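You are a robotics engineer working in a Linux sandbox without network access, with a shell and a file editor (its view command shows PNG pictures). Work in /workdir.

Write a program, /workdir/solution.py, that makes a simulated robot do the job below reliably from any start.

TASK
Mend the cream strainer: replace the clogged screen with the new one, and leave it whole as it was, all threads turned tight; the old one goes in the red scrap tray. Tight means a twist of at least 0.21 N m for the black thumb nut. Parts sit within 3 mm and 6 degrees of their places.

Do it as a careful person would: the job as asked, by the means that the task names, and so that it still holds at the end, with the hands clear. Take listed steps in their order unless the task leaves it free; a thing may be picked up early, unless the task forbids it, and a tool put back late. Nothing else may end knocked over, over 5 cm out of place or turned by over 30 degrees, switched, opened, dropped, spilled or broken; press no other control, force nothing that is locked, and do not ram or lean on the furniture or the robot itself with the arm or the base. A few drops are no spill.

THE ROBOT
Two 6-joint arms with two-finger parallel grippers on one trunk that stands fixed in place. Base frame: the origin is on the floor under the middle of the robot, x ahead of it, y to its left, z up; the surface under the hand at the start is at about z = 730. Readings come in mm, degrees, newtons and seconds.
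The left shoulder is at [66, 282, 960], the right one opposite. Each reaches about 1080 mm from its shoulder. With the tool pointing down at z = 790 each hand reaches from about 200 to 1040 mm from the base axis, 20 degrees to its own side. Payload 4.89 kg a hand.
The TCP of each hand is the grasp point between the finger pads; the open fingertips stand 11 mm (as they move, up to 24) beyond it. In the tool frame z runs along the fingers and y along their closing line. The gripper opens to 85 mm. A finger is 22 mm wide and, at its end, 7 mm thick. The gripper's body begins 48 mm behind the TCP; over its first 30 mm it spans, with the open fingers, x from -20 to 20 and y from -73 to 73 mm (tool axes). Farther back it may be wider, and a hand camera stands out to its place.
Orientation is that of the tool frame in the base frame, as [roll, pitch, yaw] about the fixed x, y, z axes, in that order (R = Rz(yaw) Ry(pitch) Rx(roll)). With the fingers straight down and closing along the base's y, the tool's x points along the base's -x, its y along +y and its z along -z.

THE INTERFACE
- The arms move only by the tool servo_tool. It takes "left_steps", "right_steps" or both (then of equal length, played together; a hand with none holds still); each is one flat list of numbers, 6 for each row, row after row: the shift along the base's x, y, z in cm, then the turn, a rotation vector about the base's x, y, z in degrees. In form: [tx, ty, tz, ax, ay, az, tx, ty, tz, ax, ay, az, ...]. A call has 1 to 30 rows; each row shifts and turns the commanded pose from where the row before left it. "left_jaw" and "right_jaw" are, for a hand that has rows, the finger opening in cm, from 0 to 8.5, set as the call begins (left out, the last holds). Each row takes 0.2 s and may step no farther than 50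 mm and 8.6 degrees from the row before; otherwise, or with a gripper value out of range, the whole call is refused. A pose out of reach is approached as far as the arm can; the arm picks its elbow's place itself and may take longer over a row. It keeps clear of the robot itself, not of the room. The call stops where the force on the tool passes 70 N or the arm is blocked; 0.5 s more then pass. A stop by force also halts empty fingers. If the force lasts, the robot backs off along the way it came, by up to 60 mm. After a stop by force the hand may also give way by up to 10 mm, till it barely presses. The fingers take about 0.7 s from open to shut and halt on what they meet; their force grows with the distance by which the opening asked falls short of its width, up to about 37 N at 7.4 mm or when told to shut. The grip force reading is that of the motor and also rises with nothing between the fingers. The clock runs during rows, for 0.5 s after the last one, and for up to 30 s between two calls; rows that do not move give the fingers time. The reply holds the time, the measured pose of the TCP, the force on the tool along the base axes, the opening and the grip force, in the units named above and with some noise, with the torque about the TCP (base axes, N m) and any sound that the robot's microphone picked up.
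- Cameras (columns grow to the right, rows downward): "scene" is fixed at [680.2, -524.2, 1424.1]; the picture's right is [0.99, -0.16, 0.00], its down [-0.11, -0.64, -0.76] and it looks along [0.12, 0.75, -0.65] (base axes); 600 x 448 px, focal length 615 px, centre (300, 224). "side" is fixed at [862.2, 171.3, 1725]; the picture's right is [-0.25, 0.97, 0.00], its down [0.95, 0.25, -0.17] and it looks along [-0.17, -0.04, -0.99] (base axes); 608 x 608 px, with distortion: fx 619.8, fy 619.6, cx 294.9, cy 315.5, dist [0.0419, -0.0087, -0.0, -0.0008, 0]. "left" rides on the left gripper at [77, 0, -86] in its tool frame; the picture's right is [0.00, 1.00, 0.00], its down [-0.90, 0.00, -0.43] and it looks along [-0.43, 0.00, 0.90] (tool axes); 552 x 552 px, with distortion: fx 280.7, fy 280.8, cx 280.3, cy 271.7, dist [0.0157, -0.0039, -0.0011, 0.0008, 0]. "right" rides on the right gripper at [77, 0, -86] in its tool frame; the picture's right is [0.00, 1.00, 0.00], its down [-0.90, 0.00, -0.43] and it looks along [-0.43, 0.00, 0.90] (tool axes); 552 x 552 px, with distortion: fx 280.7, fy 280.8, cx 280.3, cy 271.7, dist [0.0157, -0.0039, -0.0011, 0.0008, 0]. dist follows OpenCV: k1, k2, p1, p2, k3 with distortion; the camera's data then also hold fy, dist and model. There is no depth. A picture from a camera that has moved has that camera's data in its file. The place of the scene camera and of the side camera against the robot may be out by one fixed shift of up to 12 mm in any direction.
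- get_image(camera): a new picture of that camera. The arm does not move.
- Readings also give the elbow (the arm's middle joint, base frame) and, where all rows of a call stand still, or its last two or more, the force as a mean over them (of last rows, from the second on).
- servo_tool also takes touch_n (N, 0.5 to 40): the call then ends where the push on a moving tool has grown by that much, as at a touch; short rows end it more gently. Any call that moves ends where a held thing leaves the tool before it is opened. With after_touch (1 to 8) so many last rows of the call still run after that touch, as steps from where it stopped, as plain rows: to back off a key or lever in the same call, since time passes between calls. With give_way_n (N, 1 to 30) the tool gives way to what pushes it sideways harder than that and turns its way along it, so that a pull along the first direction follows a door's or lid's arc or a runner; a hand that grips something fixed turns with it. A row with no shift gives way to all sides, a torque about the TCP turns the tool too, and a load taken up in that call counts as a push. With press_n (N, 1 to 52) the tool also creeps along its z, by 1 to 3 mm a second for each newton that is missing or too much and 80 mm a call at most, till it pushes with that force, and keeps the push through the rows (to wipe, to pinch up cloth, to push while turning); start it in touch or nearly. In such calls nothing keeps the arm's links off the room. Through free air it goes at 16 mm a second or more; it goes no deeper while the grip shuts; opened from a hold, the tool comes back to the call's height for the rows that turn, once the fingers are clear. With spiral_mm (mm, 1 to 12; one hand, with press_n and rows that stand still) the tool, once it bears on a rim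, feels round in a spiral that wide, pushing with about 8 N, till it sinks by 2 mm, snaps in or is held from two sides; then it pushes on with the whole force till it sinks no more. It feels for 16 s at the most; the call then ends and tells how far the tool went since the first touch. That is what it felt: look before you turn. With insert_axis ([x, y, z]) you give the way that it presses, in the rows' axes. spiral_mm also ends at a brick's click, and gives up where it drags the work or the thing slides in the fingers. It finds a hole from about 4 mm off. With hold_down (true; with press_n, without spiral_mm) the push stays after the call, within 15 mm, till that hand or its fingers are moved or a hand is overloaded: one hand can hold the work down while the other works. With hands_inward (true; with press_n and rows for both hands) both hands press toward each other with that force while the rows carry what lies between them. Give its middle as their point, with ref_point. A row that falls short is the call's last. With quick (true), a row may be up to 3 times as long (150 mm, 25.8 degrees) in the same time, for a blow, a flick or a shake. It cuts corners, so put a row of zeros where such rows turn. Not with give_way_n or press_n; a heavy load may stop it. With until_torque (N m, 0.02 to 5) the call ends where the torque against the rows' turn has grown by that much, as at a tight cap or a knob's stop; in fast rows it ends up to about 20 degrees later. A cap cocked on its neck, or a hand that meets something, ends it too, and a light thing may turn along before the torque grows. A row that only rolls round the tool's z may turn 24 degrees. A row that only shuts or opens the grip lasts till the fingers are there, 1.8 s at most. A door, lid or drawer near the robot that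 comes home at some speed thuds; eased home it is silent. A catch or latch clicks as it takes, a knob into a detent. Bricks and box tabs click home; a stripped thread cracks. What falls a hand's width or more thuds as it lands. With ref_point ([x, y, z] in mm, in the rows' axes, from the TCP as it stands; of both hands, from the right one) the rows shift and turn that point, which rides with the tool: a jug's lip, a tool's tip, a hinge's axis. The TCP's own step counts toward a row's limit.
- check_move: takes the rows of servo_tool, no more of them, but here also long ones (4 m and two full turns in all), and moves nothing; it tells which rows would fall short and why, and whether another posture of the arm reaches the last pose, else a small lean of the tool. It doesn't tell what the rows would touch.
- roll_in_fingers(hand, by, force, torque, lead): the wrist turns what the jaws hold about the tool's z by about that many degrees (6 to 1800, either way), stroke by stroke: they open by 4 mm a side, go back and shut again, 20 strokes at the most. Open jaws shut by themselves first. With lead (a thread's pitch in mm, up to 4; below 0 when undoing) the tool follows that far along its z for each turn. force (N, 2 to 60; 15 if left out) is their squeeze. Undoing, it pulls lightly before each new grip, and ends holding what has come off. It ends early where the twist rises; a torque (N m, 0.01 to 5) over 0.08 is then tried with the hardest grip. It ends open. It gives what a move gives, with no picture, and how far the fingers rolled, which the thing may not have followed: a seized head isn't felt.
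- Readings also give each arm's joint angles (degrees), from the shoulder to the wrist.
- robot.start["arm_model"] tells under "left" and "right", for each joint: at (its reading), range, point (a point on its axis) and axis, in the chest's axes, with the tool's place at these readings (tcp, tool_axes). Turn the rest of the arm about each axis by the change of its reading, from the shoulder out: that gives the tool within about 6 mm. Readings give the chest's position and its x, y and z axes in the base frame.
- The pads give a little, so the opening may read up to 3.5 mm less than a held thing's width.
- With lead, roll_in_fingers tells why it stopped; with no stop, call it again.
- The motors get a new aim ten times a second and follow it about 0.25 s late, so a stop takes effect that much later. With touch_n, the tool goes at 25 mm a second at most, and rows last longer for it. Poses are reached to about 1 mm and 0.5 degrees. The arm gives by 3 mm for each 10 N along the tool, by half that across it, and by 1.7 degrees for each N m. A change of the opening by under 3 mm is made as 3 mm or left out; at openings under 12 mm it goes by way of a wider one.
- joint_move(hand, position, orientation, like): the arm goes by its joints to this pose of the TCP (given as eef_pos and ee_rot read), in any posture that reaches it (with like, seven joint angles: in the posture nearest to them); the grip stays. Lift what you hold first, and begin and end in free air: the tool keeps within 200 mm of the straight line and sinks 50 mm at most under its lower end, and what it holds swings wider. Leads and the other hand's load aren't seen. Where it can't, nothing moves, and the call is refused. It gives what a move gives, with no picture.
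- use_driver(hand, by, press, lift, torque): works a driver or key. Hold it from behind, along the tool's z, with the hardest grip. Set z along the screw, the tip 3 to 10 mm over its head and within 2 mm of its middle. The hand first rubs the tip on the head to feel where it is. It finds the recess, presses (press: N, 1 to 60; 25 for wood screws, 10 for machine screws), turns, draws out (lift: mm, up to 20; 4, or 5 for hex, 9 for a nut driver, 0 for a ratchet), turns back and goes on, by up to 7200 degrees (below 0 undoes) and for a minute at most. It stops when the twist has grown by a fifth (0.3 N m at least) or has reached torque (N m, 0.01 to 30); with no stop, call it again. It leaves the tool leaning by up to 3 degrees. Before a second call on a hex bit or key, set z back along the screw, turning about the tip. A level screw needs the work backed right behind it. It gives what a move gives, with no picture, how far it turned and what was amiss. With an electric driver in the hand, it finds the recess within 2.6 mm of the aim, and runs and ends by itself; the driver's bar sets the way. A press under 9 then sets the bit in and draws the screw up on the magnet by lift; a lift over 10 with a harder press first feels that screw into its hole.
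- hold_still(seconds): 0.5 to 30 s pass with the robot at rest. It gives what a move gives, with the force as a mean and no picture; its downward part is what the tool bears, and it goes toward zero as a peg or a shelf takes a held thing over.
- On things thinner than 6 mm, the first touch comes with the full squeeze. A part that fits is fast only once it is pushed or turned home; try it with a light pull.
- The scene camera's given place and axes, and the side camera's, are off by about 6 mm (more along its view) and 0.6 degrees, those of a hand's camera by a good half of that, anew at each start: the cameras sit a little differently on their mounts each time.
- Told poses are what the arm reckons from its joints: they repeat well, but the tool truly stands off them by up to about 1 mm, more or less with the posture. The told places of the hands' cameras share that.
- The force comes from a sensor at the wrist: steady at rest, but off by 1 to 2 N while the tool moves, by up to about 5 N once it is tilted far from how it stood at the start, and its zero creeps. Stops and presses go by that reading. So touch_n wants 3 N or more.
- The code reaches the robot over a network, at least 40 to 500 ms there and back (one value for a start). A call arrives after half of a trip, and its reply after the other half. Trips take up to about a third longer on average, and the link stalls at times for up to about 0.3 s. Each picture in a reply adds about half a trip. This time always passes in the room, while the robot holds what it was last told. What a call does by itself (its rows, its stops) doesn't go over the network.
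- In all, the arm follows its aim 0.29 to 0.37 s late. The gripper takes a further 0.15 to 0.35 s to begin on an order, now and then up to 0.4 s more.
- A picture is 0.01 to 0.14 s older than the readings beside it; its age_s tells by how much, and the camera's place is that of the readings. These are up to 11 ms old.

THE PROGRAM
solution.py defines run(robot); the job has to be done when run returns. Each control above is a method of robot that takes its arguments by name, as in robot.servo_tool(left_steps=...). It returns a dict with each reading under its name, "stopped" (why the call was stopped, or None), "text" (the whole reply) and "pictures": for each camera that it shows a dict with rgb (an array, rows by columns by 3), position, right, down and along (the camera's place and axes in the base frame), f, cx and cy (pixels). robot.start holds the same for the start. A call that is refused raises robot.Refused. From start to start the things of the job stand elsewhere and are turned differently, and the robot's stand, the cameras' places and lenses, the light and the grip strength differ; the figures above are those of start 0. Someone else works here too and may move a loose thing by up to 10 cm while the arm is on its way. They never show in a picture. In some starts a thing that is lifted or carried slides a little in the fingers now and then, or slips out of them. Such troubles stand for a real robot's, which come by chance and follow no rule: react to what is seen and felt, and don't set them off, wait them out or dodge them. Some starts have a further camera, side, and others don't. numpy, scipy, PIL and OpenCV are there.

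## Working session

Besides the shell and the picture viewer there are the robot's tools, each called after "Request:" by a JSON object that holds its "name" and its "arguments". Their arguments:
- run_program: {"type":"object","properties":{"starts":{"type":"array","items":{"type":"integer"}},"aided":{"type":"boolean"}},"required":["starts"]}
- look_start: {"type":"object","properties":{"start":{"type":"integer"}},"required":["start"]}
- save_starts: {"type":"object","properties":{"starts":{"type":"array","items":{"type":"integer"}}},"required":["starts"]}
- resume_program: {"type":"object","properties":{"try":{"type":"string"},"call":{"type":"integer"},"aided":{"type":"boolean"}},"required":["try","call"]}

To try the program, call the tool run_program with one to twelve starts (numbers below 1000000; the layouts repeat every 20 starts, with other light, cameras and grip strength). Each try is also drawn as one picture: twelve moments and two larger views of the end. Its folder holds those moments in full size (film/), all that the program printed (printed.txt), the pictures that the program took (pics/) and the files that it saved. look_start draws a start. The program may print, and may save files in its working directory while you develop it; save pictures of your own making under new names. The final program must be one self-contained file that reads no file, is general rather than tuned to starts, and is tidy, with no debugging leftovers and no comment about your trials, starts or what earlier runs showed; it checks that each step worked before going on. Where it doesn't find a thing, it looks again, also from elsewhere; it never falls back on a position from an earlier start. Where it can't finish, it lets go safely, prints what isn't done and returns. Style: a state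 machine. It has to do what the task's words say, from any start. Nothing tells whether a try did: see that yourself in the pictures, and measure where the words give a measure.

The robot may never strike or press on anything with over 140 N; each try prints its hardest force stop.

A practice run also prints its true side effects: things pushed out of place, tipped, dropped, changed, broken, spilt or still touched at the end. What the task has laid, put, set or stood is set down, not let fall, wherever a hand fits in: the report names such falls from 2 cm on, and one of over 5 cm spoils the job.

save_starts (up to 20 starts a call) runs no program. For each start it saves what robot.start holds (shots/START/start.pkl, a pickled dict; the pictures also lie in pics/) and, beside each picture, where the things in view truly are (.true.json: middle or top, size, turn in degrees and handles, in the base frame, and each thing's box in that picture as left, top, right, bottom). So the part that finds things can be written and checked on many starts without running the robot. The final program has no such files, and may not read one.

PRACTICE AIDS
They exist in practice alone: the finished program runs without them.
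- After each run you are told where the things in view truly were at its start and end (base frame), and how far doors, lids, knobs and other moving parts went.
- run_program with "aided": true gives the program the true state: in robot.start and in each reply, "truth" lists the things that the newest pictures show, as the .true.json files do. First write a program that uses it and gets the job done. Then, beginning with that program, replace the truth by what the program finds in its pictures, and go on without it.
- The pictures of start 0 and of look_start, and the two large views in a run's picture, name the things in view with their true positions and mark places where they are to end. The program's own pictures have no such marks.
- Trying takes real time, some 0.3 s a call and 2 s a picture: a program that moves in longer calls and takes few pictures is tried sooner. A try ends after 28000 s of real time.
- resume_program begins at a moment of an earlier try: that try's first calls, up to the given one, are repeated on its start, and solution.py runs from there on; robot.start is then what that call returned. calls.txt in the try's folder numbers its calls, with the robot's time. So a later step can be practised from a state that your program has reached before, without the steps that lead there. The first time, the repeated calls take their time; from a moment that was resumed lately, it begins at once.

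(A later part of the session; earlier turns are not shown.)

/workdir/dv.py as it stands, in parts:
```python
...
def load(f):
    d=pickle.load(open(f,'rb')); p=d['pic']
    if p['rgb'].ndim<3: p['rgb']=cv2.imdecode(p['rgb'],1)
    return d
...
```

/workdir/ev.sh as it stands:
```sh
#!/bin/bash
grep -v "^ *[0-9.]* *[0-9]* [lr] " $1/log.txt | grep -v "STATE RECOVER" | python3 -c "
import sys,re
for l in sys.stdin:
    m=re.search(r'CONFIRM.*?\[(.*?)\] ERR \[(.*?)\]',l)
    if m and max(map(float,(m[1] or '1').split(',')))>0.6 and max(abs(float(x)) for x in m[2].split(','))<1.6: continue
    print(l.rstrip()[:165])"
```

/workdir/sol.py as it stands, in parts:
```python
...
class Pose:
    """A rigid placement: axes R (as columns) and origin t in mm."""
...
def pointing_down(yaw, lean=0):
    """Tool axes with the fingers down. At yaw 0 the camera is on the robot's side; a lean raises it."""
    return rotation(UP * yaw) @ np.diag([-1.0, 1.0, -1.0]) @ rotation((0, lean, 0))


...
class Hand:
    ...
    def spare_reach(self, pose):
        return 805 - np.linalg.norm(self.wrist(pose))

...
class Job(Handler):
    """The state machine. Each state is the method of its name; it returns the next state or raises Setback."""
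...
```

```bash
cd /workdir && ./ev.sh runs/028_start54 | tail -50 | cut -c1-150; ls runs/028_start54 | head -20; ls runs/028_start54/pics | wc -l; cat t6.py; cat dev_shim.py; cat chaos.py
```

```text
   0.0 STATE FIND_STRAINER
   6.6 PICK [0, 1] strainer 0.89 [0.38, 0.34] [700.0, 57.0, 790.0] ERR [-0.4, 2.0, -35.0] tilt 0/0 yaw 90.2/-90.0
   6.6 STATE SURVEY
  60.1 CALIB right [0.87, 0.89] [699.93, 54.91, 729.87] 91.35 mount [0.0, -4.6, 0.7] ERR [-0.1, -0.1, -0.1] tilt 0/0 yaw 91.4/-90.0
  86.7 CALIB left [0.8, 0.8] [699.89, 54.69, 729.87] 89.74 mount [0.0, -1.7, -4.9] ERR [-0.1, -0.3, -0.1] tilt 0/0 yaw 89.7/-90.0
  86.7 STATE FIND_SPARES
  86.7 PICK [8, 9, 10] scrap tray 0.62 [0.36, 0.34] [768.0, -71.0, 745.0] ERR [-2.3, 0.5, -0.1] tilt 0/0 yaw 91.4/92.0
 121.4 PICK [14, 15, 16] new screen 0.51 [0.43] [597.0, 160.0, 765.0] ERR [0.2, 0.7, -0.1] tilt 0/0 yaw -0.3/-135.0
 160.7 PICK [17, 18, 19] new screen 0.66 [] [597.0, 158.0, 765.0] ERR [-0.3, -0.5, -0.1] tilt 0/0 yaw 1.5/-135.0
 181.4 PICK [20, 21, 22] new screen 0.42 [0.39, 0.38] [924.0, -38.0, 748.0] ERR [327.1, -197.3, -16.6] tilt 90/0 yaw 80.7/-135.0
 202.8 PICK [23, 24, 25] new screen 0.52 [0.43, 0.37] [597.0, 160.0, 765.0] ERR [-0.0, 1.1, -0.1] tilt 0/0 yaw 4.6/-135.0
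 202.8 STATE UNDO_NUTS
 345.4 DOWN [0.3, 0.2, 0.5]
 454.9 DOWN [0.3, -0.4, -0.0]
 454.9 STATE TAKE_OFF_COVER
 475.1 DROPPED cover from [-48.0, -113.0, 121.0]
 475.1 SETBACK dropped cover [0.74, 0.74] view 31 ERR [-77.3, -181.2, 42.4] tilt 0/0 yaw 89.8/-90.0
 485.2 PICK [32, 33, 34] cover 0.79 [0.45, 0.44] [648.0, -61.0, 747.0] ERR [-0.1, 0.3, -0.1] tilt 0/0 yaw 95.3/-85.0
 524.4 PICK [35, 36, 37] cover 0.8 [] [648.0, -61.0, 747.0] ERR [-0.2, 0.4, -0.1] tilt 0/0 yaw 95.2/-85.0
 524.4 STATE TAKE_OFF_COVER
 524.4 STATE TAKE_OUT_RETAINER
 541.1 CONFIRM 39 retainer [0.58, 0.58] ERR [0.2, -0.8, -0.9] tilt 0/0 yaw 89.7/-90.0
 549.6 DROPPED retainer from [8.0, 0.0, 113.0]
 549.6 SETBACK dropped retainer [0.58, 0.58] view 39 ERR [27.4, -0.2, 28.0] tilt 0/0 yaw 73.7/-90.0
 560.0 PICK [40, 41, 42] retainer 0.5 [0.42, 0.36] [694.0, 56.0, 824.0] ERR [0.2, 0.0, 3.5] tilt 0/180 yaw 90.0/-100.0
 593.9 PICK [43, 44, 45] retainer 0.42 [] [694.0, 56.0, 823.0] ERR [0.3, -0.0, 2.4] tilt 13/180 yaw 90.0/-100.0
 619.0 PICK [46, 47, 48] retainer none 0.3
 639.6 PICK [49, 50, 51] retainer 0.52 [] [694.0, 56.0, 825.0] ERR [0.2, 0.2, 4.1] tilt 0/180 yaw 89.6/-100.0
 674.3 PICK [52, 53, 54] retainer 0.36 [] [697.0, 54.0, 825.0] ERR [3.5, -1.6, 4.1] tilt 0/180 yaw 89.9/-100.0
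 709.1 PICK [55, 56, 57] retainer 0.42 [0.38, 0.37] [757.0, -436.0, 743.0] ERR [63.3, -492.3, -77.7] tilt 131/180 yaw 59.9/-100.0
 748.9 PICK [58, 59, 60] retainer none 0.25
 768.7 PICK [61, 62, 63] retainer 0.47 [0.43, 0.42] [564.0, -266.0, 740.0] ERR [-130.4, -322.3, -80.9] tilt 174/180 yaw 0.2/-100.0
 801.3 PICK [64, 65, 66] retainer none 0.36
 821.8 PICK [67, 68, 69] retainer none 0.28
 842.0 PICK [70, 71, 72] retainer none 0.32
 857.7 PICK [73, 74, 75] retainer 0.49 [0.45, 0.42] [694.0, 57.0, 825.0] ERR [-0.1, 0.5, 3.6] tilt 0/180 yaw 89.8/-100.0
 891.6 PICK [76, 77, 78] retainer none 0.29
 907.8 PICK [79, 80, 81] retainer 0.33 [] [703.0, 73.0, 821.0] ERR [9.3, 17.1, -0.4] tilt 137/180 yaw 61.9/-100.0
 943.0 PICK [82, 83, 84] retainer 0.45 [] [694.0, 56.0, 823.0] ERR [0.2, -0.0, 2.3] tilt 13/180 yaw 89.9/-100.0
 966.8 PICK [85, 86, 87] retainer 0.49 [0.4, 0.39] [795.0, -504.0, 741.0] ERR [100.7, -560.3, -79.9] tilt 180/180 yaw 0.2/-100.0
1000.5 PICK [88, 89, 90] retainer none 0.3
1015.1 PICK [91, 92, 93] retainer none 0.31
1030.7 PICK [94, 95, 96] retainer none 0.37
1030.7 SETBACK the retainer is nowhere to be seen [0.22, 0.24] view 96 None
1030.7 STATE GIVE_UP
calls.txt
film
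film.png
log.txt
pics
printed.txt
solution.py
v000.pkl
v001.pkl
v002.pkl
v003.pkl
v004.pkl
v005.pkl
v006.pkl
v007.pkl
v008.pkl
v009.pkl
v010.pkl
v011.pkl
v012.pkl
202
from dv import *
import sys
def vw(d):
    v=View(d['pic'],Pose(*d['tool']),Pose(*d['mount']),d['opening'],d['colour']); return v
SH={'first thumb nut':NUT,'second thumb nut':NUT,'cover':COVER,'retainer':RETAINER,'new screen':NEW_SCREEN,'clogged screen':OLD_SCREEN,'scrap tray':TRAY,'strainer':BODY}
if __name__=='__main__':
    ims=[]
    for n in map(int,sys.argv[2].split(',')):
        d=load(f'{sys.argv[1]}/v{n:03d}.pkl'); v=vw(d)
        nm=sys.argv[3] if len(sys.argv)>3 else d['load']
        ims.append(overlay(v,[(SH[nm],Pose(*d['things'][nm]))],sc=2,size=260))
    sheet(ims,3)


# ======== dev shim (practice only) ========
import pickle as _pk, time as _time, traceback as _tb
_TN = {'first thumb nut': 'black thumb nut', 'second thumb nut': 'black thumb nut', 'cover': 'strainer cover', 'retainer': 'screen retainer',
       'new screen': 'new screen', 'clogged screen': 'clogged screen', 'scrap tray': 'red scrap tray', 'strainer': 'strainer cover'}
class _D: log = None; n = 0; truth = None; job = None; t = 0
def _log(*a): print(f'{_D.t:6.1f}', *a, file=_D.log, flush=True)
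def _r(v, k=1): return np.round(np.asarray(v, float), k).tolist()
def _true(thing, pose=None):
    pose = pose or thing.pose
    ts = [t for t in _D.truth or [] if t['name'] == _TN[thing.name]]
    if not ts or pose is None: return ''
    m = pose(thing.shape.middle); t = min(ts, key=lambda t: np.linalg.norm(np.array(t['centre']) - m))
    return f"ERR {_r(m - t['centre'])} tilt {pose.tilt:.0f}/{t['tilt']} yaw {wrap(pose.yaw):.1f}/{t['yaw']}"
class _Robot:
    def __init__(s, r): s._r = r; s.start = r.start; s.Refused = r.Refused; s.calls = 0
    def __getattr__(s, name):
        f = getattr(s._r, name)
        def g(**k):
            r = f(**k); s.calls += 1; _D.t = r.get('t', _D.t)
            if name == 'get_image':
                tr = r.get('truth'); _D.truth = tr['things'] if isinstance(tr, dict) else tr; _D.pic = r['pictures'][k['camera']]
            elif name == 'servo_tool':
                h = 'left' if 'left_steps' in k else 'right'; st = np.reshape(k[h + '_steps'], (-1, 6))
                snd = [l for l in r['text'].split('\n') if 'sound' in l.lower() or 'heard' in l.lower()]
                _log(' ', s.calls, h[0], len(st), _r(st.sum(0) * (10, 10, 10, 1, 1, 1)), {a: b for a, b in k.items() if 'steps' not in a} or '', '->', r[h + '_eef_pos'], r[h + '_ee_rot'], 'F', r[h + '_force'], 'Mz', r[h + '_moment'][2],
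                     'o', r[h + '_opening'], 'j7', r[h + '_joint angles'][-1], (r['stopped'] or '')[11:70], snd or '')
            return r
        return g
def _wrap(cls, name, after=None, before=None):
    f = getattr(cls, name)
    def g(self, *a, **k):
        if before: before(self, *a, **k)
        r = f(self, *a, **k)
        if after: after(self, r, *a, **k)
        return r
    setattr(cls, name, g)
def _looked(hand, view, *a, **k):
    p = dict(_D.pic); p['rgb'] = cv2.imencode('.png', p['rgb'])[1]; J = _D.job
    _pk.dump(dict(pic=p, truth=_D.truth, hand=hand.side, opening=hand.opening, tool=(view.tool.R, view.tool.t), mount=(hand.mount.R, hand.mount.t), colour=view.bench_colour,
                  load=hand.load and hand.load.name, things={t.name: (t.pose.R, t.pose.t) for t in J.things if t.pose}), open(f'v{_D.n:03d}.pkl', 'wb'))
    view.n = _D.n; _D.n += 1
_wrap(Hand, 'look', _looked)
_agreement = agreement
_D.scores = []
def agreement(*a, **k):
    s = _agreement(*a, **k); _D.scores.append(round(float(s), 2)); return s
def _clear(*a, **k): _D.scores = []
_wrap(Workplace, 'confirm', lambda s, r, thing, *a: _log('CONFIRM', _D.n - 1, thing.name, _D.scores, _true(thing)), _clear)
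def _far(thing, r): return [round(float(a), 2) for a, p in r if np.linalg.norm(p(thing.shape.middle) - r[0][1](thing.shape.middle)) > 8][:2]
_wrap(Workplace, 'sightings', lambda s, r, thing, views, *a: _log('PICK', [v.n for v in views], thing.name, *((round(float(r[0][0]), 2), _far(thing, r), _r(r[0][1](thing.shape.middle), 0), _true(thing, r[0][1])) if r else ('none', max(_D.scores, default=0)))), _clear)
_wrap(Handler, 'approach', None, lambda s, part, g, w: part.pose.tilt > 6 and _log('GRASP', part.name, 'lean', round(180 - g.tilt), 'w', w, 'cost', round(s.crowding(g, w, part)), 'rights', s.rights(part, g)))
_wrap(Workplace, 'calibrate', lambda s, r, *a, **k: _log('CALIB', s.hand.side, _D.scores, _r(s.body.pose.t, 2), round(s.body.pose.yaw, 2), 'mount', _r(s.hand.mount.t - s.hand.told_mount.t), _true(s.cover)), _clear)
_wrap(Hand, 'sight_load', lambda s, r, *a: _log('SIGHT', _D.n - 1, s.load.name, [max(_D.scores)], 'in_hand', _r(s.in_hand.t), _true(s.load)), _clear)
_wrap(Job, 'note', None, lambda s, e: _log('SETBACK', e, _D.scores[-2:], 'view', _D.n - 1, getattr(e, 'lost', None) and _true(e.lost)))
_wrap(Handler, 'insert', lambda s, r, part, home: _log('HOME', part.name, _r(part.pose.t[2] - s.z - home)))
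_wrap(Handler, 'lower', lambda s, r, target: _log('DOWN', _r(s.hand.pose.t - target.t)))
def _spun(hand, r, angle, step=22, **k):
    if r and 'until_torque' in k:
        hand.robot.get_image(camera=hand.side); _log('TWIST', 'slow' if step < 2 else 'fast', r, 'Mz', hand.read('moment')[2], 'grip', hand.read('finger_force'), _true(hand.load)[-6:])
_wrap(Hand, 'spin', _spun)
_wrap(Handler, 'strain', lambda s, r, nut: (s.robot.get_image(camera=s.hand.side), _log('TWIST borne', round(r, 2), _true(nut)[-6:])))
for _s in State:
    if _s is not State.DONE: _wrap(Job, _s.name.lower(), None, lambda s, _n=_s.name: _log('STATE', _n))
def run(robot):
    _D.log = open('log.txt', 'w'); r = _Robot(robot); t0 = _time.time()
    if 'START' in globals(): r.start = _pk.load(open(f'/workdir/shots/{START}/start.pkl', 'rb'))
    _D.job = Job(r)
    if 'START' in globals():
        now = robot.hold_still(seconds=0.5)
        for h in _D.job.hands: h.reading = now
    try: DEV(_D.job) if 'DEV' in globals() else _D.job.run()
    except Exception: print(_tb.format_exc()[-900:])
    print('sim', _D.t, 'real', round(_time.time() - t0), 'pics', _D.n)


# ---- practice only: let parts fall at random moments of their carries
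import random as _rnd
class _C: fuse = None; seen = set(); rng = _rnd.Random(); P = 0.4
def _taken(job, r, part, *a, **k):
    key = (job.step.name, part.name)
    if key not in _C.seen:
        _C.seen.add(key)
        if _C.rng.random() < _C.P: _C.fuse = _C.rng.randint(2, 26)
_wrap(Handler, 'take', _taken)
_play = Hand.play
def _play2(self, rows, jaw=None, **guard):
    if not self.load: _C.fuse = None
    if _C.fuse is None or 'until_torque' in guard: return _play(self, rows, jaw, **guard)
    n = _C.fuse
    if len(rows) <= n:
        _C.fuse -= len(rows); return _play(self, rows, jaw, **guard)
    _C.fuse = None; part = self.load
    if n and _play(self, rows[:n], jaw, **guard): return True
    self.load = None; at = part.pose.t
    _play(self, ([] if guard else list(rows[n:n + 3])) + [STILL] * 6, self.held_width + 8)
    part.pose = self.pose * self.in_hand
    _log('DROPPED', part.name, 'from', _r(at - _D.job.body.pose.t, 0))
    raise Setback(f'dropped {part.name}', part)
Hand.play = _play2
def _note(self, setback, _f=Job.note):
    import io, contextlib
    with contextlib.redirect_stdout(io.StringIO()): return _f(self, setback)
Job.note = _note
```

```bash
cd /workdir && ./ev.sh runs/028_start48 | tail -25 | cut -c1-170; grep -A12 -i "at the end\|ended" runs/028_start54/printed.txt | head -5; cat t21.py; cat src/30_vision.py
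```

```text
 701.1 STATE FIT_NEW_SCREEN
 725.3 SIGHT 58 new screen [0.71] in_hand [-0.5, 0.0, 88.5] ERR [0.2, 0.2, -1.7] tilt 0/0 yaw 60.1/16.0
 737.4 HOME new screen -1.6
 739.1 STATE FIT_RETAINER
 764.6 DROPPED retainer from [25.0, 107.0, 113.0]
 764.6 SETBACK dropped retainer [0.69, 0.71] view 62 ERR [-20.8, -85.8, 112.4] tilt 0/0 yaw -9.9/-90.0
 777.2 PICK [63, 64, 65] retainer 0.4 [0.39, 0.35] [676.0, 298.0, 741.0]
 815.1 PICK [66, 67, 68] retainer 0.35 [] [671.0, 304.0, 741.0] ERR [-267.5, 53.8, 0.1] tilt 180/0 yaw 0.3/-91.0
 831.6 PICK [69, 70, 71] retainer none 0.3
 848.8 PICK [72, 73, 74] retainer none 0.32
 867.0 PICK [75, 76, 77] retainer 0.4 [0.35, 0.34] [611.0, 298.0, 741.0]
 909.5 PICK [78, 79, 80] retainer none 0.34
 931.5 PICK [81, 82, 83] retainer 0.82 [0.44, 0.35] [939.0, 250.0, 741.0] ERR [1.0, 0.5, 0.1] tilt 0/0 yaw 0.1/-91.0
 965.7 PICK [84, 85, 86] retainer 0.85 [] [938.0, 250.0, 741.0] ERR [0.3, 0.2, 0.1] tilt 0/0 yaw 0.5/-91.0
 965.7 STATE FIT_RETAINER
 965.7 SETBACK the left hand has no way to the retainer's place [0.14, 0.28] view 86 None
 965.7 STATE FIT_RETAINER
 965.7 SETBACK the left hand has no way to the retainer's place [0.14, 0.28] view 86 None
 965.7 STATE FIT_RETAINER
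 965.7 SETBACK the left hand has no way to the retainer's place [0.14, 0.28] view 86 None
 965.7 STATE FIT_RETAINER
 965.7 SETBACK the left hand has no way to the retainer's place [0.14, 0.28] view 86 None
 965.7 STATE FIT_RETAINER
 965.7 SETBACK the left hand has no way to the retainer's place [0.14, 0.28] view 86 None
 965.7 STATE GIVE_UP
# offline replay of an unaided run's pictures
import sys,time,pickle; from pv import *; from sol import *
import sol
run='026_start506'; P=pics(run); ks=sorted(P)
def pic(f):
    j=json.load(open(f[:-4]+'.json')); j['rgb']=cv2.imread(f)[:,:,::-1]; return j
class R: Refused=KeyError
r=R(); r.start=pickle.load(open('shots/506/start.pkl','rb')); job=Job(r); H={h.side:h for h in job.hands}
def V(k,opening=85):
    h=H['left' if 'left' in P[k] else 'right']; p=pic(P[k]); v=View(p,told_camera(p)*h.told_mount.inverse(),h.mount,opening,h.bench_colour); h.bench_colour=v.bench_colour; return v
job.place_strainer(Pose.upright(700,55,730,90)); V(ks[0]); job.survey_views=[]
for side,kk in (('right',ks[2:8]),('left',ks[8:14])):
    job.hand=H[side]; vs=[V(k) for k in kk]; job.centre_camera(vs[:3]); job.fit_camera(vs[:3],False); job.fit_camera(vs,False); job.survey_views=vs+job.survey_views
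job.tray.pose=Pose.upright(760,-145,730,90); job.bench=Bench(job.survey_views,job.body.pose,job.others())
job.cover.pose=Pose.upright(614,210,730,90); job.nuts[0].pose=Pose.upright(596,59,730); job.nuts[1].pose=Pose.upright(812,40,730); job.old_screen.pose=Pose.upright(759,-144,734); job.new_screen.pose=job.seat(job.new_screen)
job.retainer.pose=job.seat(job.retainer).shifted(UP*15)
shots=iter([(226,228,230),(232,234,236),(238,240,242),(244,246,248),(250,252,254)])
job.use=lambda h:None
job.look_round=lambda place,height:[V(k) for k in next(shots)]
f0=Workplace.sightings
def s(self,thing,*a):
    t=time.time(); f=f0(self,thing,*a); print(round(time.time()-t),'s',[(round(float(x),2),p(thing.shape.middle).round().tolist(),round(p.tilt),round(heading(p.axis))) for x,p in f[:4]]); return f
Workplace.sightings=s
try: job.search(job.retainer); print('found',job.retainer.middle.round(1),round(job.retainer.pose.tilt))
except StopIteration: print('not found in the first close look')
else:
    part=job.retainer; g=[(t,w,c+DETOUR*(not job.rights(part,t))) for t,w,c in job.side_grasps(part)]
    t,w=job.roomiest(g,part); print('grasp',t.t.round(1),'lean',round(180-t.tilt),'w',w,'crowd',round(job.crowding(t,w,part)),'rights',job.rights(part,t),'lowest',t(gripper_points(37))[:,2].min().round(1),'of',len(g))

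# ---------------------------------------------------------------- vision

FAINTEST_EDGE, CLEAR_EDGE = 0.008, 0.03     # change of shade per pixel
EDGE_DIRECTIONS = 8
NEAR_SPANS = (3, 2, 1.5, 1.5)               # how far, in pixels, each round of a fit looks for edges
MIDDLE_SPANS = (5, 4) + NEAR_SPANS
FAR_SPANS = (8, 7, 6) + MIDDLE_SPANS
MAPPED_VIEWS = 3                            # edge and tone maps are large, so only those of the latest views are kept


def told_camera(picture):
    axes = np.column_stack([picture[key] for key in ("right", "down", "along")])
    return Pose(Rotation.from_matrix(axes).as_matrix(), picture["position"])


class View:
    """An undistorted picture of a hand's camera, with the tool's pose as it was taken."""

    def __init__(self, picture, tool, mount, opening, bench_colour=None):
        self.tool, self.mount = tool, mount
        self.focal = np.array([picture["f"], picture.get("fy", picture["f"])])
        self.centre = np.array([picture["cx"], picture["cy"]])
        matrix = np.array([[self.focal[0], 0, self.centre[0]], [0, self.focal[1], self.centre[1]], [0, 0, 1]])
        raw = np.asarray(picture["rgb"], np.float32)
        self.size = np.array(raw.shape[1::-1])
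        maps = cv2.initUndistortRectifyMap(matrix, np.array(picture.get("dist", np.zeros(5)), float), None, matrix,
                                           tuple(int(n) for n in self.size), cv2.CV_32FC1)
        rgb = cv2.remap(raw, *maps, cv2.INTER_CUBIC, borderMode=cv2.BORDER_REPLICATE).clip(0, 255)
        self.open = np.zeros(raw.shape[:2], np.uint8)
        self.open[6:-6, 6:-6] = 1
        for block in gripper_blocks(opening):
            self.paint(self.open, tool(block), 0)
        if bench_colour is None:
            bench_colour = np.median(rgb[self.size[1] // 4:][self.open[self.size[1] // 4:] > 0], axis=0)
        self.bench_colour = bench_colour
        self.shade = cv2.GaussianBlur(np.sqrt((rgb + 10) / (bench_colour + 10)).astype(np.float32), (0, 0), 0.7)

    @property
    def camera(self):
        return self.tool * self.mount

    def pixels(self, points):
        """Where points given in the camera's axes fall in the picture."""
        return points[..., :2] / np.maximum(points[..., 2:], 1) * self.focal + self.centre - 0.5

    def project(self, points):
        return self.pixels(self.camera.inverse()(points))

    def on_level(self, pixels, z):
        """Where the rays of pixels meet a height."""
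        camera = self.camera
        rays = np.c_[(pixels + 0.5 - self.centre) / self.focal, np.ones(len(pixels))] @ camera.R.T
        return camera.t + rays * (z - camera.t[2]) / np.minimum(rays[:, 2:], -0.01)

    def paint(self, mask, corners, value, border=3):
        """Fill the part of a mask that a convex body covers."""
        outline = cv2.convexHull(self.project(corners).round().astype(np.int32))
        cv2.fillConvexPoly(mask, outline, value)
        cv2.polylines(mask, [outline], True, value, border)

    def cells(self, pixels):
        """Rows and columns of pixels; those outside fall on the closed border."""
        cells = np.clip(np.rint(pixels).astype(int), 0, self.size - 1)
        return cells[..., 1], cells[..., 0]

    def shows(self, points, others=()):
        """Which points (camera's axes) are hidden neither by the gripper nor by the other things."""
        shown, camera = self.open[self.cells(self.pixels(points))] > 0, self.camera
        for other in others:
            own_axes = other.pose.inverse() * camera
            shown &= ~other.shape.hides(own_axes(points), own_axes.t)
        return shown

    def sample(self, image, pixels):
        grid = pixels.astype(np.float32)
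        return cv2.remap(image, grid[..., 0], grid[..., 1], cv2.INTER_CUBIC, borderMode=cv2.BORDER_REPLICATE)

    def edge_normals(self, seen_from, points, directions):
        """Pixels and unit normals of a shape's edges; seen_from is its pose in the camera's axes."""
        pixels = self.pixels(seen_from(points))
        along = unit(self.pixels(seen_from(points + directions)) - pixels + 1e-9)
        return pixels, np.c_[-along[:, 1], along[:, 0]]

    def nearest_edges(self, pixels, normals, span):
        """For each pixel the offset along its normal to the likeliest edge, and how distinct that is."""
        steps = np.arange(-span - 1, span + 1.01, 0.5)
        line = pixels[:, None] + steps[None, :, None] * normals[:, None]
        sideways = np.c_[normals[:, 1], -normals[:, 0]][:, None]
        profile = sum(self.sample(self.shade, line + k * sideways) for k in (-1, 0, 1)) / 3
        slope = np.sqrt(np.mean((profile[:, 2:] - profile[:, :-2]) ** 2, axis=2))
        before, here, after = slope[:, :-2], slope[:, 1:-1], slope[:, 2:]
        peaks = (here >= before) & (here > after) & (here > FAINTEST_EDGE)
        merit = peaks * np.sqrt(here) * np.exp(-0.7 * (steps[2:-2] / span) ** 2)
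        best = np.arange(len(pixels)), merit.argmax(axis=1)
        a, b, c = before[best], here[best], after[best]
        offsets = steps[2:-2][best[1]] + peaks[best] * 0.25 * (a - c) / np.minimum(a - 2 * b + c, -1e-9)
        return offsets, peaks[best] * np.minimum(b / CLEAR_EDGE, 1)

    @property
    @lru_cache(MAPPED_VIEWS)
    def edge_maps(self):
        """For each direction of the normal, how distinct an edge lies at or beside each pixel."""
        dx, dy = (cv2.Sobel(self.shade, cv2.CV_32F, i, 1 - i, scale=1 / 8) for i in (1, 0))
        slopes = [np.sqrt(np.mean((dx * math.cos(a) + dy * math.sin(a)) ** 2, axis=2))
                  for a in np.arange(EDGE_DIRECTIONS) * np.pi / EDGE_DIRECTIONS]
        maps = (ramp(slope - 1.5 * slopes[i - EDGE_DIRECTIONS // 2], FAINTEST_EDGE / 2, CLEAR_EDGE * 0.7)
                for i, slope in enumerate(slopes))
        return np.array([cv2.dilate(m, np.ones((3, 3), np.uint8)) for m in maps])

    @property
    @lru_cache(MAPPED_VIEWS)
    def tone_maps(self):
        """For each of TONES, how well each pixel has it."""
        colour = cv2.GaussianBlur(self.shade, (0, 0), 1.0) ** 2
        light = colour.mean(axis=2)
        reddish, yellowish = colour[..., 0] / colour[..., 1], colour[..., 1] / colour[..., 2]
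        grey = ramp(np.maximum(np.abs(np.log(reddish)), np.abs(np.log(yellowish))), 0.3, 0.15)
        red = ramp(reddish / yellowish, 1.15, 1.35) * ramp(reddish, 1.25, 1.45)
        brown = ramp(reddish, 1.0, 1.1) * ramp(yellowish, 1.05, 1.2)
        return np.array([ramp(light, 0.6, 0.35), grey * ramp(light, 0.9, 0.65), grey * ramp(light, 0.4, 0.8),
                         brown, red, grey])

    @cached_property
    def plain(self):
        """The pixels that look like bare bench."""
        smooth = cv2.GaussianBlur(self.shade.mean(axis=2), (0, 0), 1.0)
        slope = np.hypot(*(cv2.Sobel(smooth, cv2.CV_32F, i, 1 - i, scale=1 / 8) for i in (1, 0)))
        return ((slope < 0.012) & (smooth > 0.55) & (self.tone_maps[TONES.index("grey")] > 0.7)).astype(np.uint8)


def adjust(shape, views, seen_from, spread, spans, others=()):
    """Lay a shape's edges on those of the pictures.

    seen_from(x, view) is the shape's pose in that view's camera axes for the unknowns x, which are
    expected to be zero give or take spread. Returns x.
    """
    spread = np.asarray(spread, float)
    x, free = np.zeros(len(spread)), np.flatnonzero(spread)
    for span in spans:
        slopes, misses, strengths = [], [], []
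        for view in views:
            pose = seen_from(x, view)
            points, directions = shape.edges(pose.inverse().t)
            shown = view.shows(pose(points), others)
            if shown.sum() < 8:
                continue
            points = points[shown]
            pixels, normals = view.edge_normals(pose, points, directions[shown])
            miss, strength = view.nearest_edges(pixels, normals, span)
            moved = [view.pixels(seen_from(x + 0.01 * np.eye(len(x))[i], view)(points)) for i in free]
            slopes.append(np.column_stack([100 * np.sum((m - pixels) * normals, axis=1) for m in moved]))
            misses.append(miss)
            strengths.append(strength)
        if not slopes:
            break
        slope, miss, strength = np.vstack(slopes), np.concatenate(misses), np.concatenate(strengths)
        step = np.zeros(len(free))
        for _ in range(4):
            weight = strength / (1 + ((miss - slope @ step) / (span / 3)) ** 2) / (span / 2) ** 2
            normal = (slope.T * weight) @ slope + np.diag(spread[free] ** -2)
            step = np.linalg.solve(normal, (slope.T * weight) @ miss - x[free] / spread[free] ** 2)
        x[free] += step
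    return x


def refine(shape, pose, views, spread, spans, others=()):
    """The pose near the given one that fits the pictures best."""
    def seen_from(x, view):
        return view.camera.inverse() * pose.nudged(x, shape.middle)

    return pose.nudged(adjust(shape, views, seen_from, spread, spans, others), shape.middle)


def agreement(shape, pose, views, others=()):
    """From 0 to 1, how well the pictures show the shape's edges and tones at this pose."""
    edges, tones, total = [], [], 0
    for view in views:
        seen_from = view.camera.inverse() * pose
        eye = seen_from.inverse().t
        points, directions = shape.edges(eye)
        total += len(points) / len(views)
        shown = view.shows(seen_from(points), others)
        if shown.any():
            pixels, normals = view.edge_normals(seen_from, points[shown], directions[shown])
            miss, strength = view.nearest_edges(pixels, normals, 2)
            aligned = view.edge_maps[(direction_bins(normals), *view.cells(pixels))]
            edges += list((strength * np.minimum(aligned * 3, 1)) ** 0.5 * ramp(np.abs(miss), 1.5, 0.7))
        spots, wanted = shape.toned(eye, pose.R)
        shown = view.shows(seen_from(spots), others)
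        tones += list(view.tone_maps[(wanted[shown], *view.cells(view.pixels(seen_from(spots[shown]))))])
    found = sum(edges) / max(len(edges), 0.4 * total * min(len(views), 3), 1)
    return found * min(1, 0.2 + np.mean(tones)) if tones else found


def ranked(shape, poses, views, others):
    """(agreement, pose) for each of the poses, best first."""
    return sorted(((agreement(shape, pose, views, others), pose) for pose in poses), key=lambda fit: -fit[0])


def direction_bins(normals):
    return np.rint(np.arctan2(normals[:, 1], normals[:, 0]) / np.pi * EDGE_DIRECTIONS).astype(int) % EDGE_DIRECTIONS


def stand_outs(shape, view, orientations, level, near, radius, covered=()):
    """(merit, pose) of the best-looking poses on a level, by a sweep over one picture."""
    usable = view.open.copy()
    for corners in covered:
        view.paint(usable, corners, 0, 1)
    edge_maps = np.array([(m - 0.6 * cv2.blur(m, (21, 21))) * usable for m in view.edge_maps])
    tone_maps, to_camera, found = view.tone_maps * usable, view.camera.inverse(), []
    tile = np.mgrid[0:60:2.5, 0:60:2.5].reshape(2, -1).T

    def mean_at(maps, layers, points, shifts):
        cells = view.cells(view.pixels(points[None] + shifts[:, None]))
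        return maps[(layers, *cells)].sum(axis=1) / np.maximum(usable[cells].sum(axis=1), 0.7 * len(points))

    for R in orientations:
        height = shape.resting(R, np.zeros(2), level)(shape.middle)[2]
        for corner in np.mgrid[0:view.size[0]:60, 0:view.size[1]:60].reshape(2, -1).T:
            places = view.on_level(corner + tile, height)
            places = places[(apart(places, near) < radius) & (view.open[view.cells(corner + tile)] > 0)]
            if not len(places):
                continue
            seen_from = to_camera * shape.resting(R, places.mean(axis=0), level)
            eye, shifts = seen_from.inverse().t, (places - places.mean(axis=0)) @ to_camera.R.T
            spots, tones = shape.toned(eye, R)
            toned = mean_at(tone_maps, tones, seen_from(spots), shifts) if len(spots) else np.ones(len(places))
            likely = toned > 0.45
            if not likely.any():
                continue
            points, directions = shape.edges(eye, 130)
            bins = direction_bins(view.edge_normals(seen_from, points, directions)[1])
            merit = mean_at(edge_maps, bins, seen_from(points), shifts[likely]) * (0.2 + toned[likely])
            found.append((merit.max(), shape.resting(R, places[likely][merit.argmax()], level)))
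    return found


def alike(shape, a, b):
    """Whether two poses are about the same, as far as pictures tell."""
    return np.linalg.norm(a(shape.middle) - b(shape.middle)) < 8 and angle_between(a.axis, b.axis) < 25


def leanings(shape, pose, views, others):
    """The poses that fit the pictures best when the given one is tipped, a little or a good deal, to each side."""
    tips = [rotation(UP * side) @ (tilt, 0, 0) for tilt in (15, 35) for side in range(0, 360, 45)]
    starts = [pose.nudged(np.r_[UP * 4, tip], shape.middle) for tip in tips]
    return [refine(shape, start, views, (3, 3, 3, 6, 6, 3), FAR_SPANS, others) for start in starts]
```

```bash
cd /workdir && cat > t22.py <<'E'
from dv import *
import pickle
class R: Refused=KeyError
r=R(); r.start=pickle.load(open('shots/506/start.pkl','rb')); job=Job(r)
for h in job.hands:
    print(h.side,h.base)
    for p in ((938,250),(938,0),(900,-100),(1000,250)):
        print(p,[round(h.spare_reach(Pose(pointing_down(0),(*p,730+z)))) for z in (40,100,150,215)])
E
python3 t22.py; python3 t6.py runs/028_start54 43,44,45,49,50,51 retainer; cat dv.py | head -40; cat rs.py; cat x5.py; grep -n "" runs/028_start54/calls.txt | awk -F: '{print}' | sed -n '1,3p'; grep -n "549\.\|55[0-9]\.[0-9]" runs/028_start54/calls.txt | cut -c1-140 | head
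```

```text
left [ 60.1 419.9 959.8]
(938, 250) [19, 13, 4, -11]
(938, 0) [-60, -66, -74, -88]
(900, -100) [-75, -81, -89, -103]
(1000, 250) [-42, -48, -56, -71]
right [  60.1 -420.1  959.8]
(938, 250) [-193, -198, -204, -217]
(938, 0) [-61, -66, -74, -88]
(900, -100) [14, 8, 0, -16]
(1000, 250) [-243, -248, -254, -266]
import pickle,cv2,numpy as np,glob
def load(f):
    d=pickle.load(open(f,'rb')); p=d['pic']
    if p['rgb'].ndim<3: p['rgb']=cv2.imdecode(p['rgb'],1)
    return d
def sheet(ims,cols,out='tmp/a.png'):
    ims=list(ims)
    while len(ims)%cols: ims.append(np.zeros_like(ims[0]))
    cv2.imwrite(out,np.vstack([np.hstack(ims[i:i+cols]) for i in range(0,len(ims),cols)])[:,:,::-1])
import sol
from sol import *
def told_mount(d):
    tool=Pose(Rotation.from_euler('xyz',d['rot'],degrees=True).as_matrix(),d['pos'])
    return tool.inverse()*told_camera(d['pic'])
def avg_mount(ds):
    ms=[told_mount(d) for d in ds]
    return Pose(Rotation.from_matrix([m.R for m in ms]).mean().as_matrix(),np.median([m.t for m in ms],0))
def mkview(d,told,mount=None,col=None):
    return View(d['pic'],told_camera(d['pic'])*told.inverse(),mount or told,d['opening'],col)
def overlay(v,items,sc=3,crop=None,mask=True,size=None):
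    im=(255*(v.rgb/255)**.75).astype('uint8')
    im=cv2.resize(im,None,fx=sc,fy=sc,interpolation=cv2.INTER_CUBIC)
    if mask:
        cs,_=cv2.findContours(cv2.resize(v.open,None,fx=sc,fy=sc,interpolation=cv2.INTER_NEAREST),cv2.RETR_LIST,cv2.CHAIN_APPROX_SIMPLE); cv2.drawContours(im,cs,-1,(0,120,255),1)
    for sh,p in items:
        P,_=sh.edges(p.inverse()(v.camera.t))
        for u in (v.project(p(P))+.5)*sc-.5: cv2.circle(im,(int(round(u[0])),int(round(u[1]))),1 if sc>1.6 else 0,(0,255,0),-1)
    if size is not None:
        c=np.clip(v.project(items[0][1](items[0][0].middle)),size/2,552-size/2).astype(int); crop=(c[0]-size//2,c[1]-size//2,c[0]+size//2,c[1]+size//2)
    if crop: im=im[int(crop[1]*sc):int(crop[1]*sc)+int((crop[3]-crop[1])*sc),int(crop[0]*sc):int(crop[0]*sc)+int((crop[2]-crop[0])*sc)]
    return im

# ---- resume harness (dev)
def restore(job, run, n, step):
    def ld(k):
        d = _pk.load(open(f'/workdir/runs/{run}/v{k:03d}.pkl', 'rb')); d['pic']['rgb'] = cv2.imdecode(d['pic']['rgb'], 1); return d
    ds = [ld(k) for k in range(n + 1)]
    for h in job.hands:
        d = [d for d in ds if d['hand'] == h.side][-1]
        h.mount = Pose(*d['mount']); h.bench_colour = d['colour']; h.strainer = Pose(*d['things']['strainer'])
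        if d is ds[-1]: job.hand = h
    def things(d):
        for t in job.things:
            if t.name in d['things']: t.pose = Pose(*d['things'][t.name])
    H = {h.side: h for h in job.hands}
    things(ds[14]); job.z = job.body.pose.t[2]
    views = [View(d['pic'], Pose(*d['tool']), H[d['hand']].mount, d['opening'], d['colour']) for d in ds[8:14] + ds[2:8]]
    for v, k in zip(views, [*range(8, 14), *range(2, 8)]): v.n = -k
    job.survey_views = views
    job.bench = Bench(views, job.body.pose, job.others())
    things(ds[-1]); job.step = step
def drop(job, part, place, height=125, yaw=0, lean=0, shove=(0, 0, 0)):
    """let the held part fall"""
    h = job.hand
    job.travel(Pose(pointing_down(yaw), (*place, job.z + height + part.hold)))
    h.move(Pose(pointing_down(yaw, lean), (*place, job.z + height + part.hold)))
    part.pose = h.pose * h.in_hand; h.load = None
    h.play([np.r_[np.array(shove, float), 0, 0, 0]] * 5, jaw=85); h.play([STILL] * 10)
    _log('DROPPED', part.name)
def retrying(job, f):
    """run f with the job's recovery"""
    for _ in range(3):
        try:
            job.recover(); return f()
        except (Setback, job.robot.Refused) as e: job.note(e); job.setbacks[job.step] = 0
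    _log('GIVE UP')
import numpy as np
from scipy.spatial.transform import Rotation as Ro
def run(robot):
    S={'r':robot.hold_still(seconds=0.5)}
    def play(rows,**k):
        for i in range(0,len(rows),30):
            S['r']=robot.servo_tool(left_steps=(np.array(rows[i:i+30],float)*(.1,.1,.1,1,1,1)).ravel().tolist(),**k)
        return S['r']
    def go(p,step=20,**k):
        for _ in range(2):
            r=S['r']; d=np.array(p)-r['left_eef_pos']
            w=(Ro.from_matrix(np.diag([-1.,1,-1]))*Ro.from_euler('xyz',r['left_ee_rot'],degrees=True).inv()).as_rotvec(degrees=True)
            n=int(max(np.linalg.norm(d)/step,np.linalg.norm(w)/6))+1
            play([np.r_[d,w]/n]*n+[np.zeros(6)],**k)
    def yaw(y):
        t=robot.get_image(camera='left')['truth']; t=t['things'] if isinstance(t,dict) else t
        t=[a for a in t if a['name']=='black thumb nut' and abs(a['centre'][1]-y)<10]
        return t[0]['yaw'] if t else None
    def snd(r): return [l for l in r['text'].split('\n') if 'sound' in l.lower() or 'heard' in l.lower() or 'crack' in l.lower()] or ''
    for y in (113,-3):
        go((700,y,960),left_jaw=3.9); go((700,y,854),8)
        print('nut',y,'Mz0',S['r']['left_moment'][2],'yaw',yaw(y))
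        for k in range(2):
            play([np.zeros(6)],left_jaw=1.6); out=[]
            for i in range(10):
                r=play([(0,0,0,0,0,-1.5)]*2); out.append(f"{r['left_moment'][2]}@{yaw(y)}{snd(r)}")
            print(' ',*out)
            play([np.zeros(6)],left_jaw=3.9); play([(0,0,0,0,0,8)]*3)
        if False:
            for tq in (0.8,1.2,2.5):
                r=robot.roll_in_fingers(hand='left',by=200,force=60,torque=tq,lead=1.25); S['r']=r
                print('roll',tq,yaw(y),r['stopped'],snd(r),[l for l in r['text'].split('\n') if 'roll' in l.lower() or 'twist' in l.lower()])
        go((700,y,960),8)
1:1 1.8 s servo_tool
2:2 4.6 s servo_tool
3:3 4.7 s get_image
190:190 549.6 s servo_tool
191:191 551.0 s servo_tool
192:192 552.8 s servo_tool
193:193 552.9 s get_image
194:194 556.4 s servo_tool
195:195 556.5 s get_imageTraceback (most recent call last):
  File "/workdir/t6.py", line 11, in <module>
    ims.append(overlay(v,[(SH[nm],Pose(*d['things'][nm]))],sc=2,size=260))
               ~~~~~~~^^^^^^^^^^^^^^^^^^^^^^^^^^^^^^^^^^^^^^^^^^^^^^^^^^^
  File "/workdir/dv.py", line 21, in overlay
    im=(255*(v.rgb/255)**.75).astype('uint8')
             ^^^^^
AttributeError: 'View' object has no attribute 'rgb'
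```

```bash
cd /workdir && sed -i 's/    im=(255\*(v.rgb\/255)\*\*.75).astype(.uint8.)/    im=(255*(np.clip(v.shade**2*(v.bench_colour+10)-10,0,255)\/255)**.75).astype("uint8")/' dv.py && python3 t6.py runs/028_start54 43,44,45,49,50,51 retainer && echo ok
```

```text
ok
```

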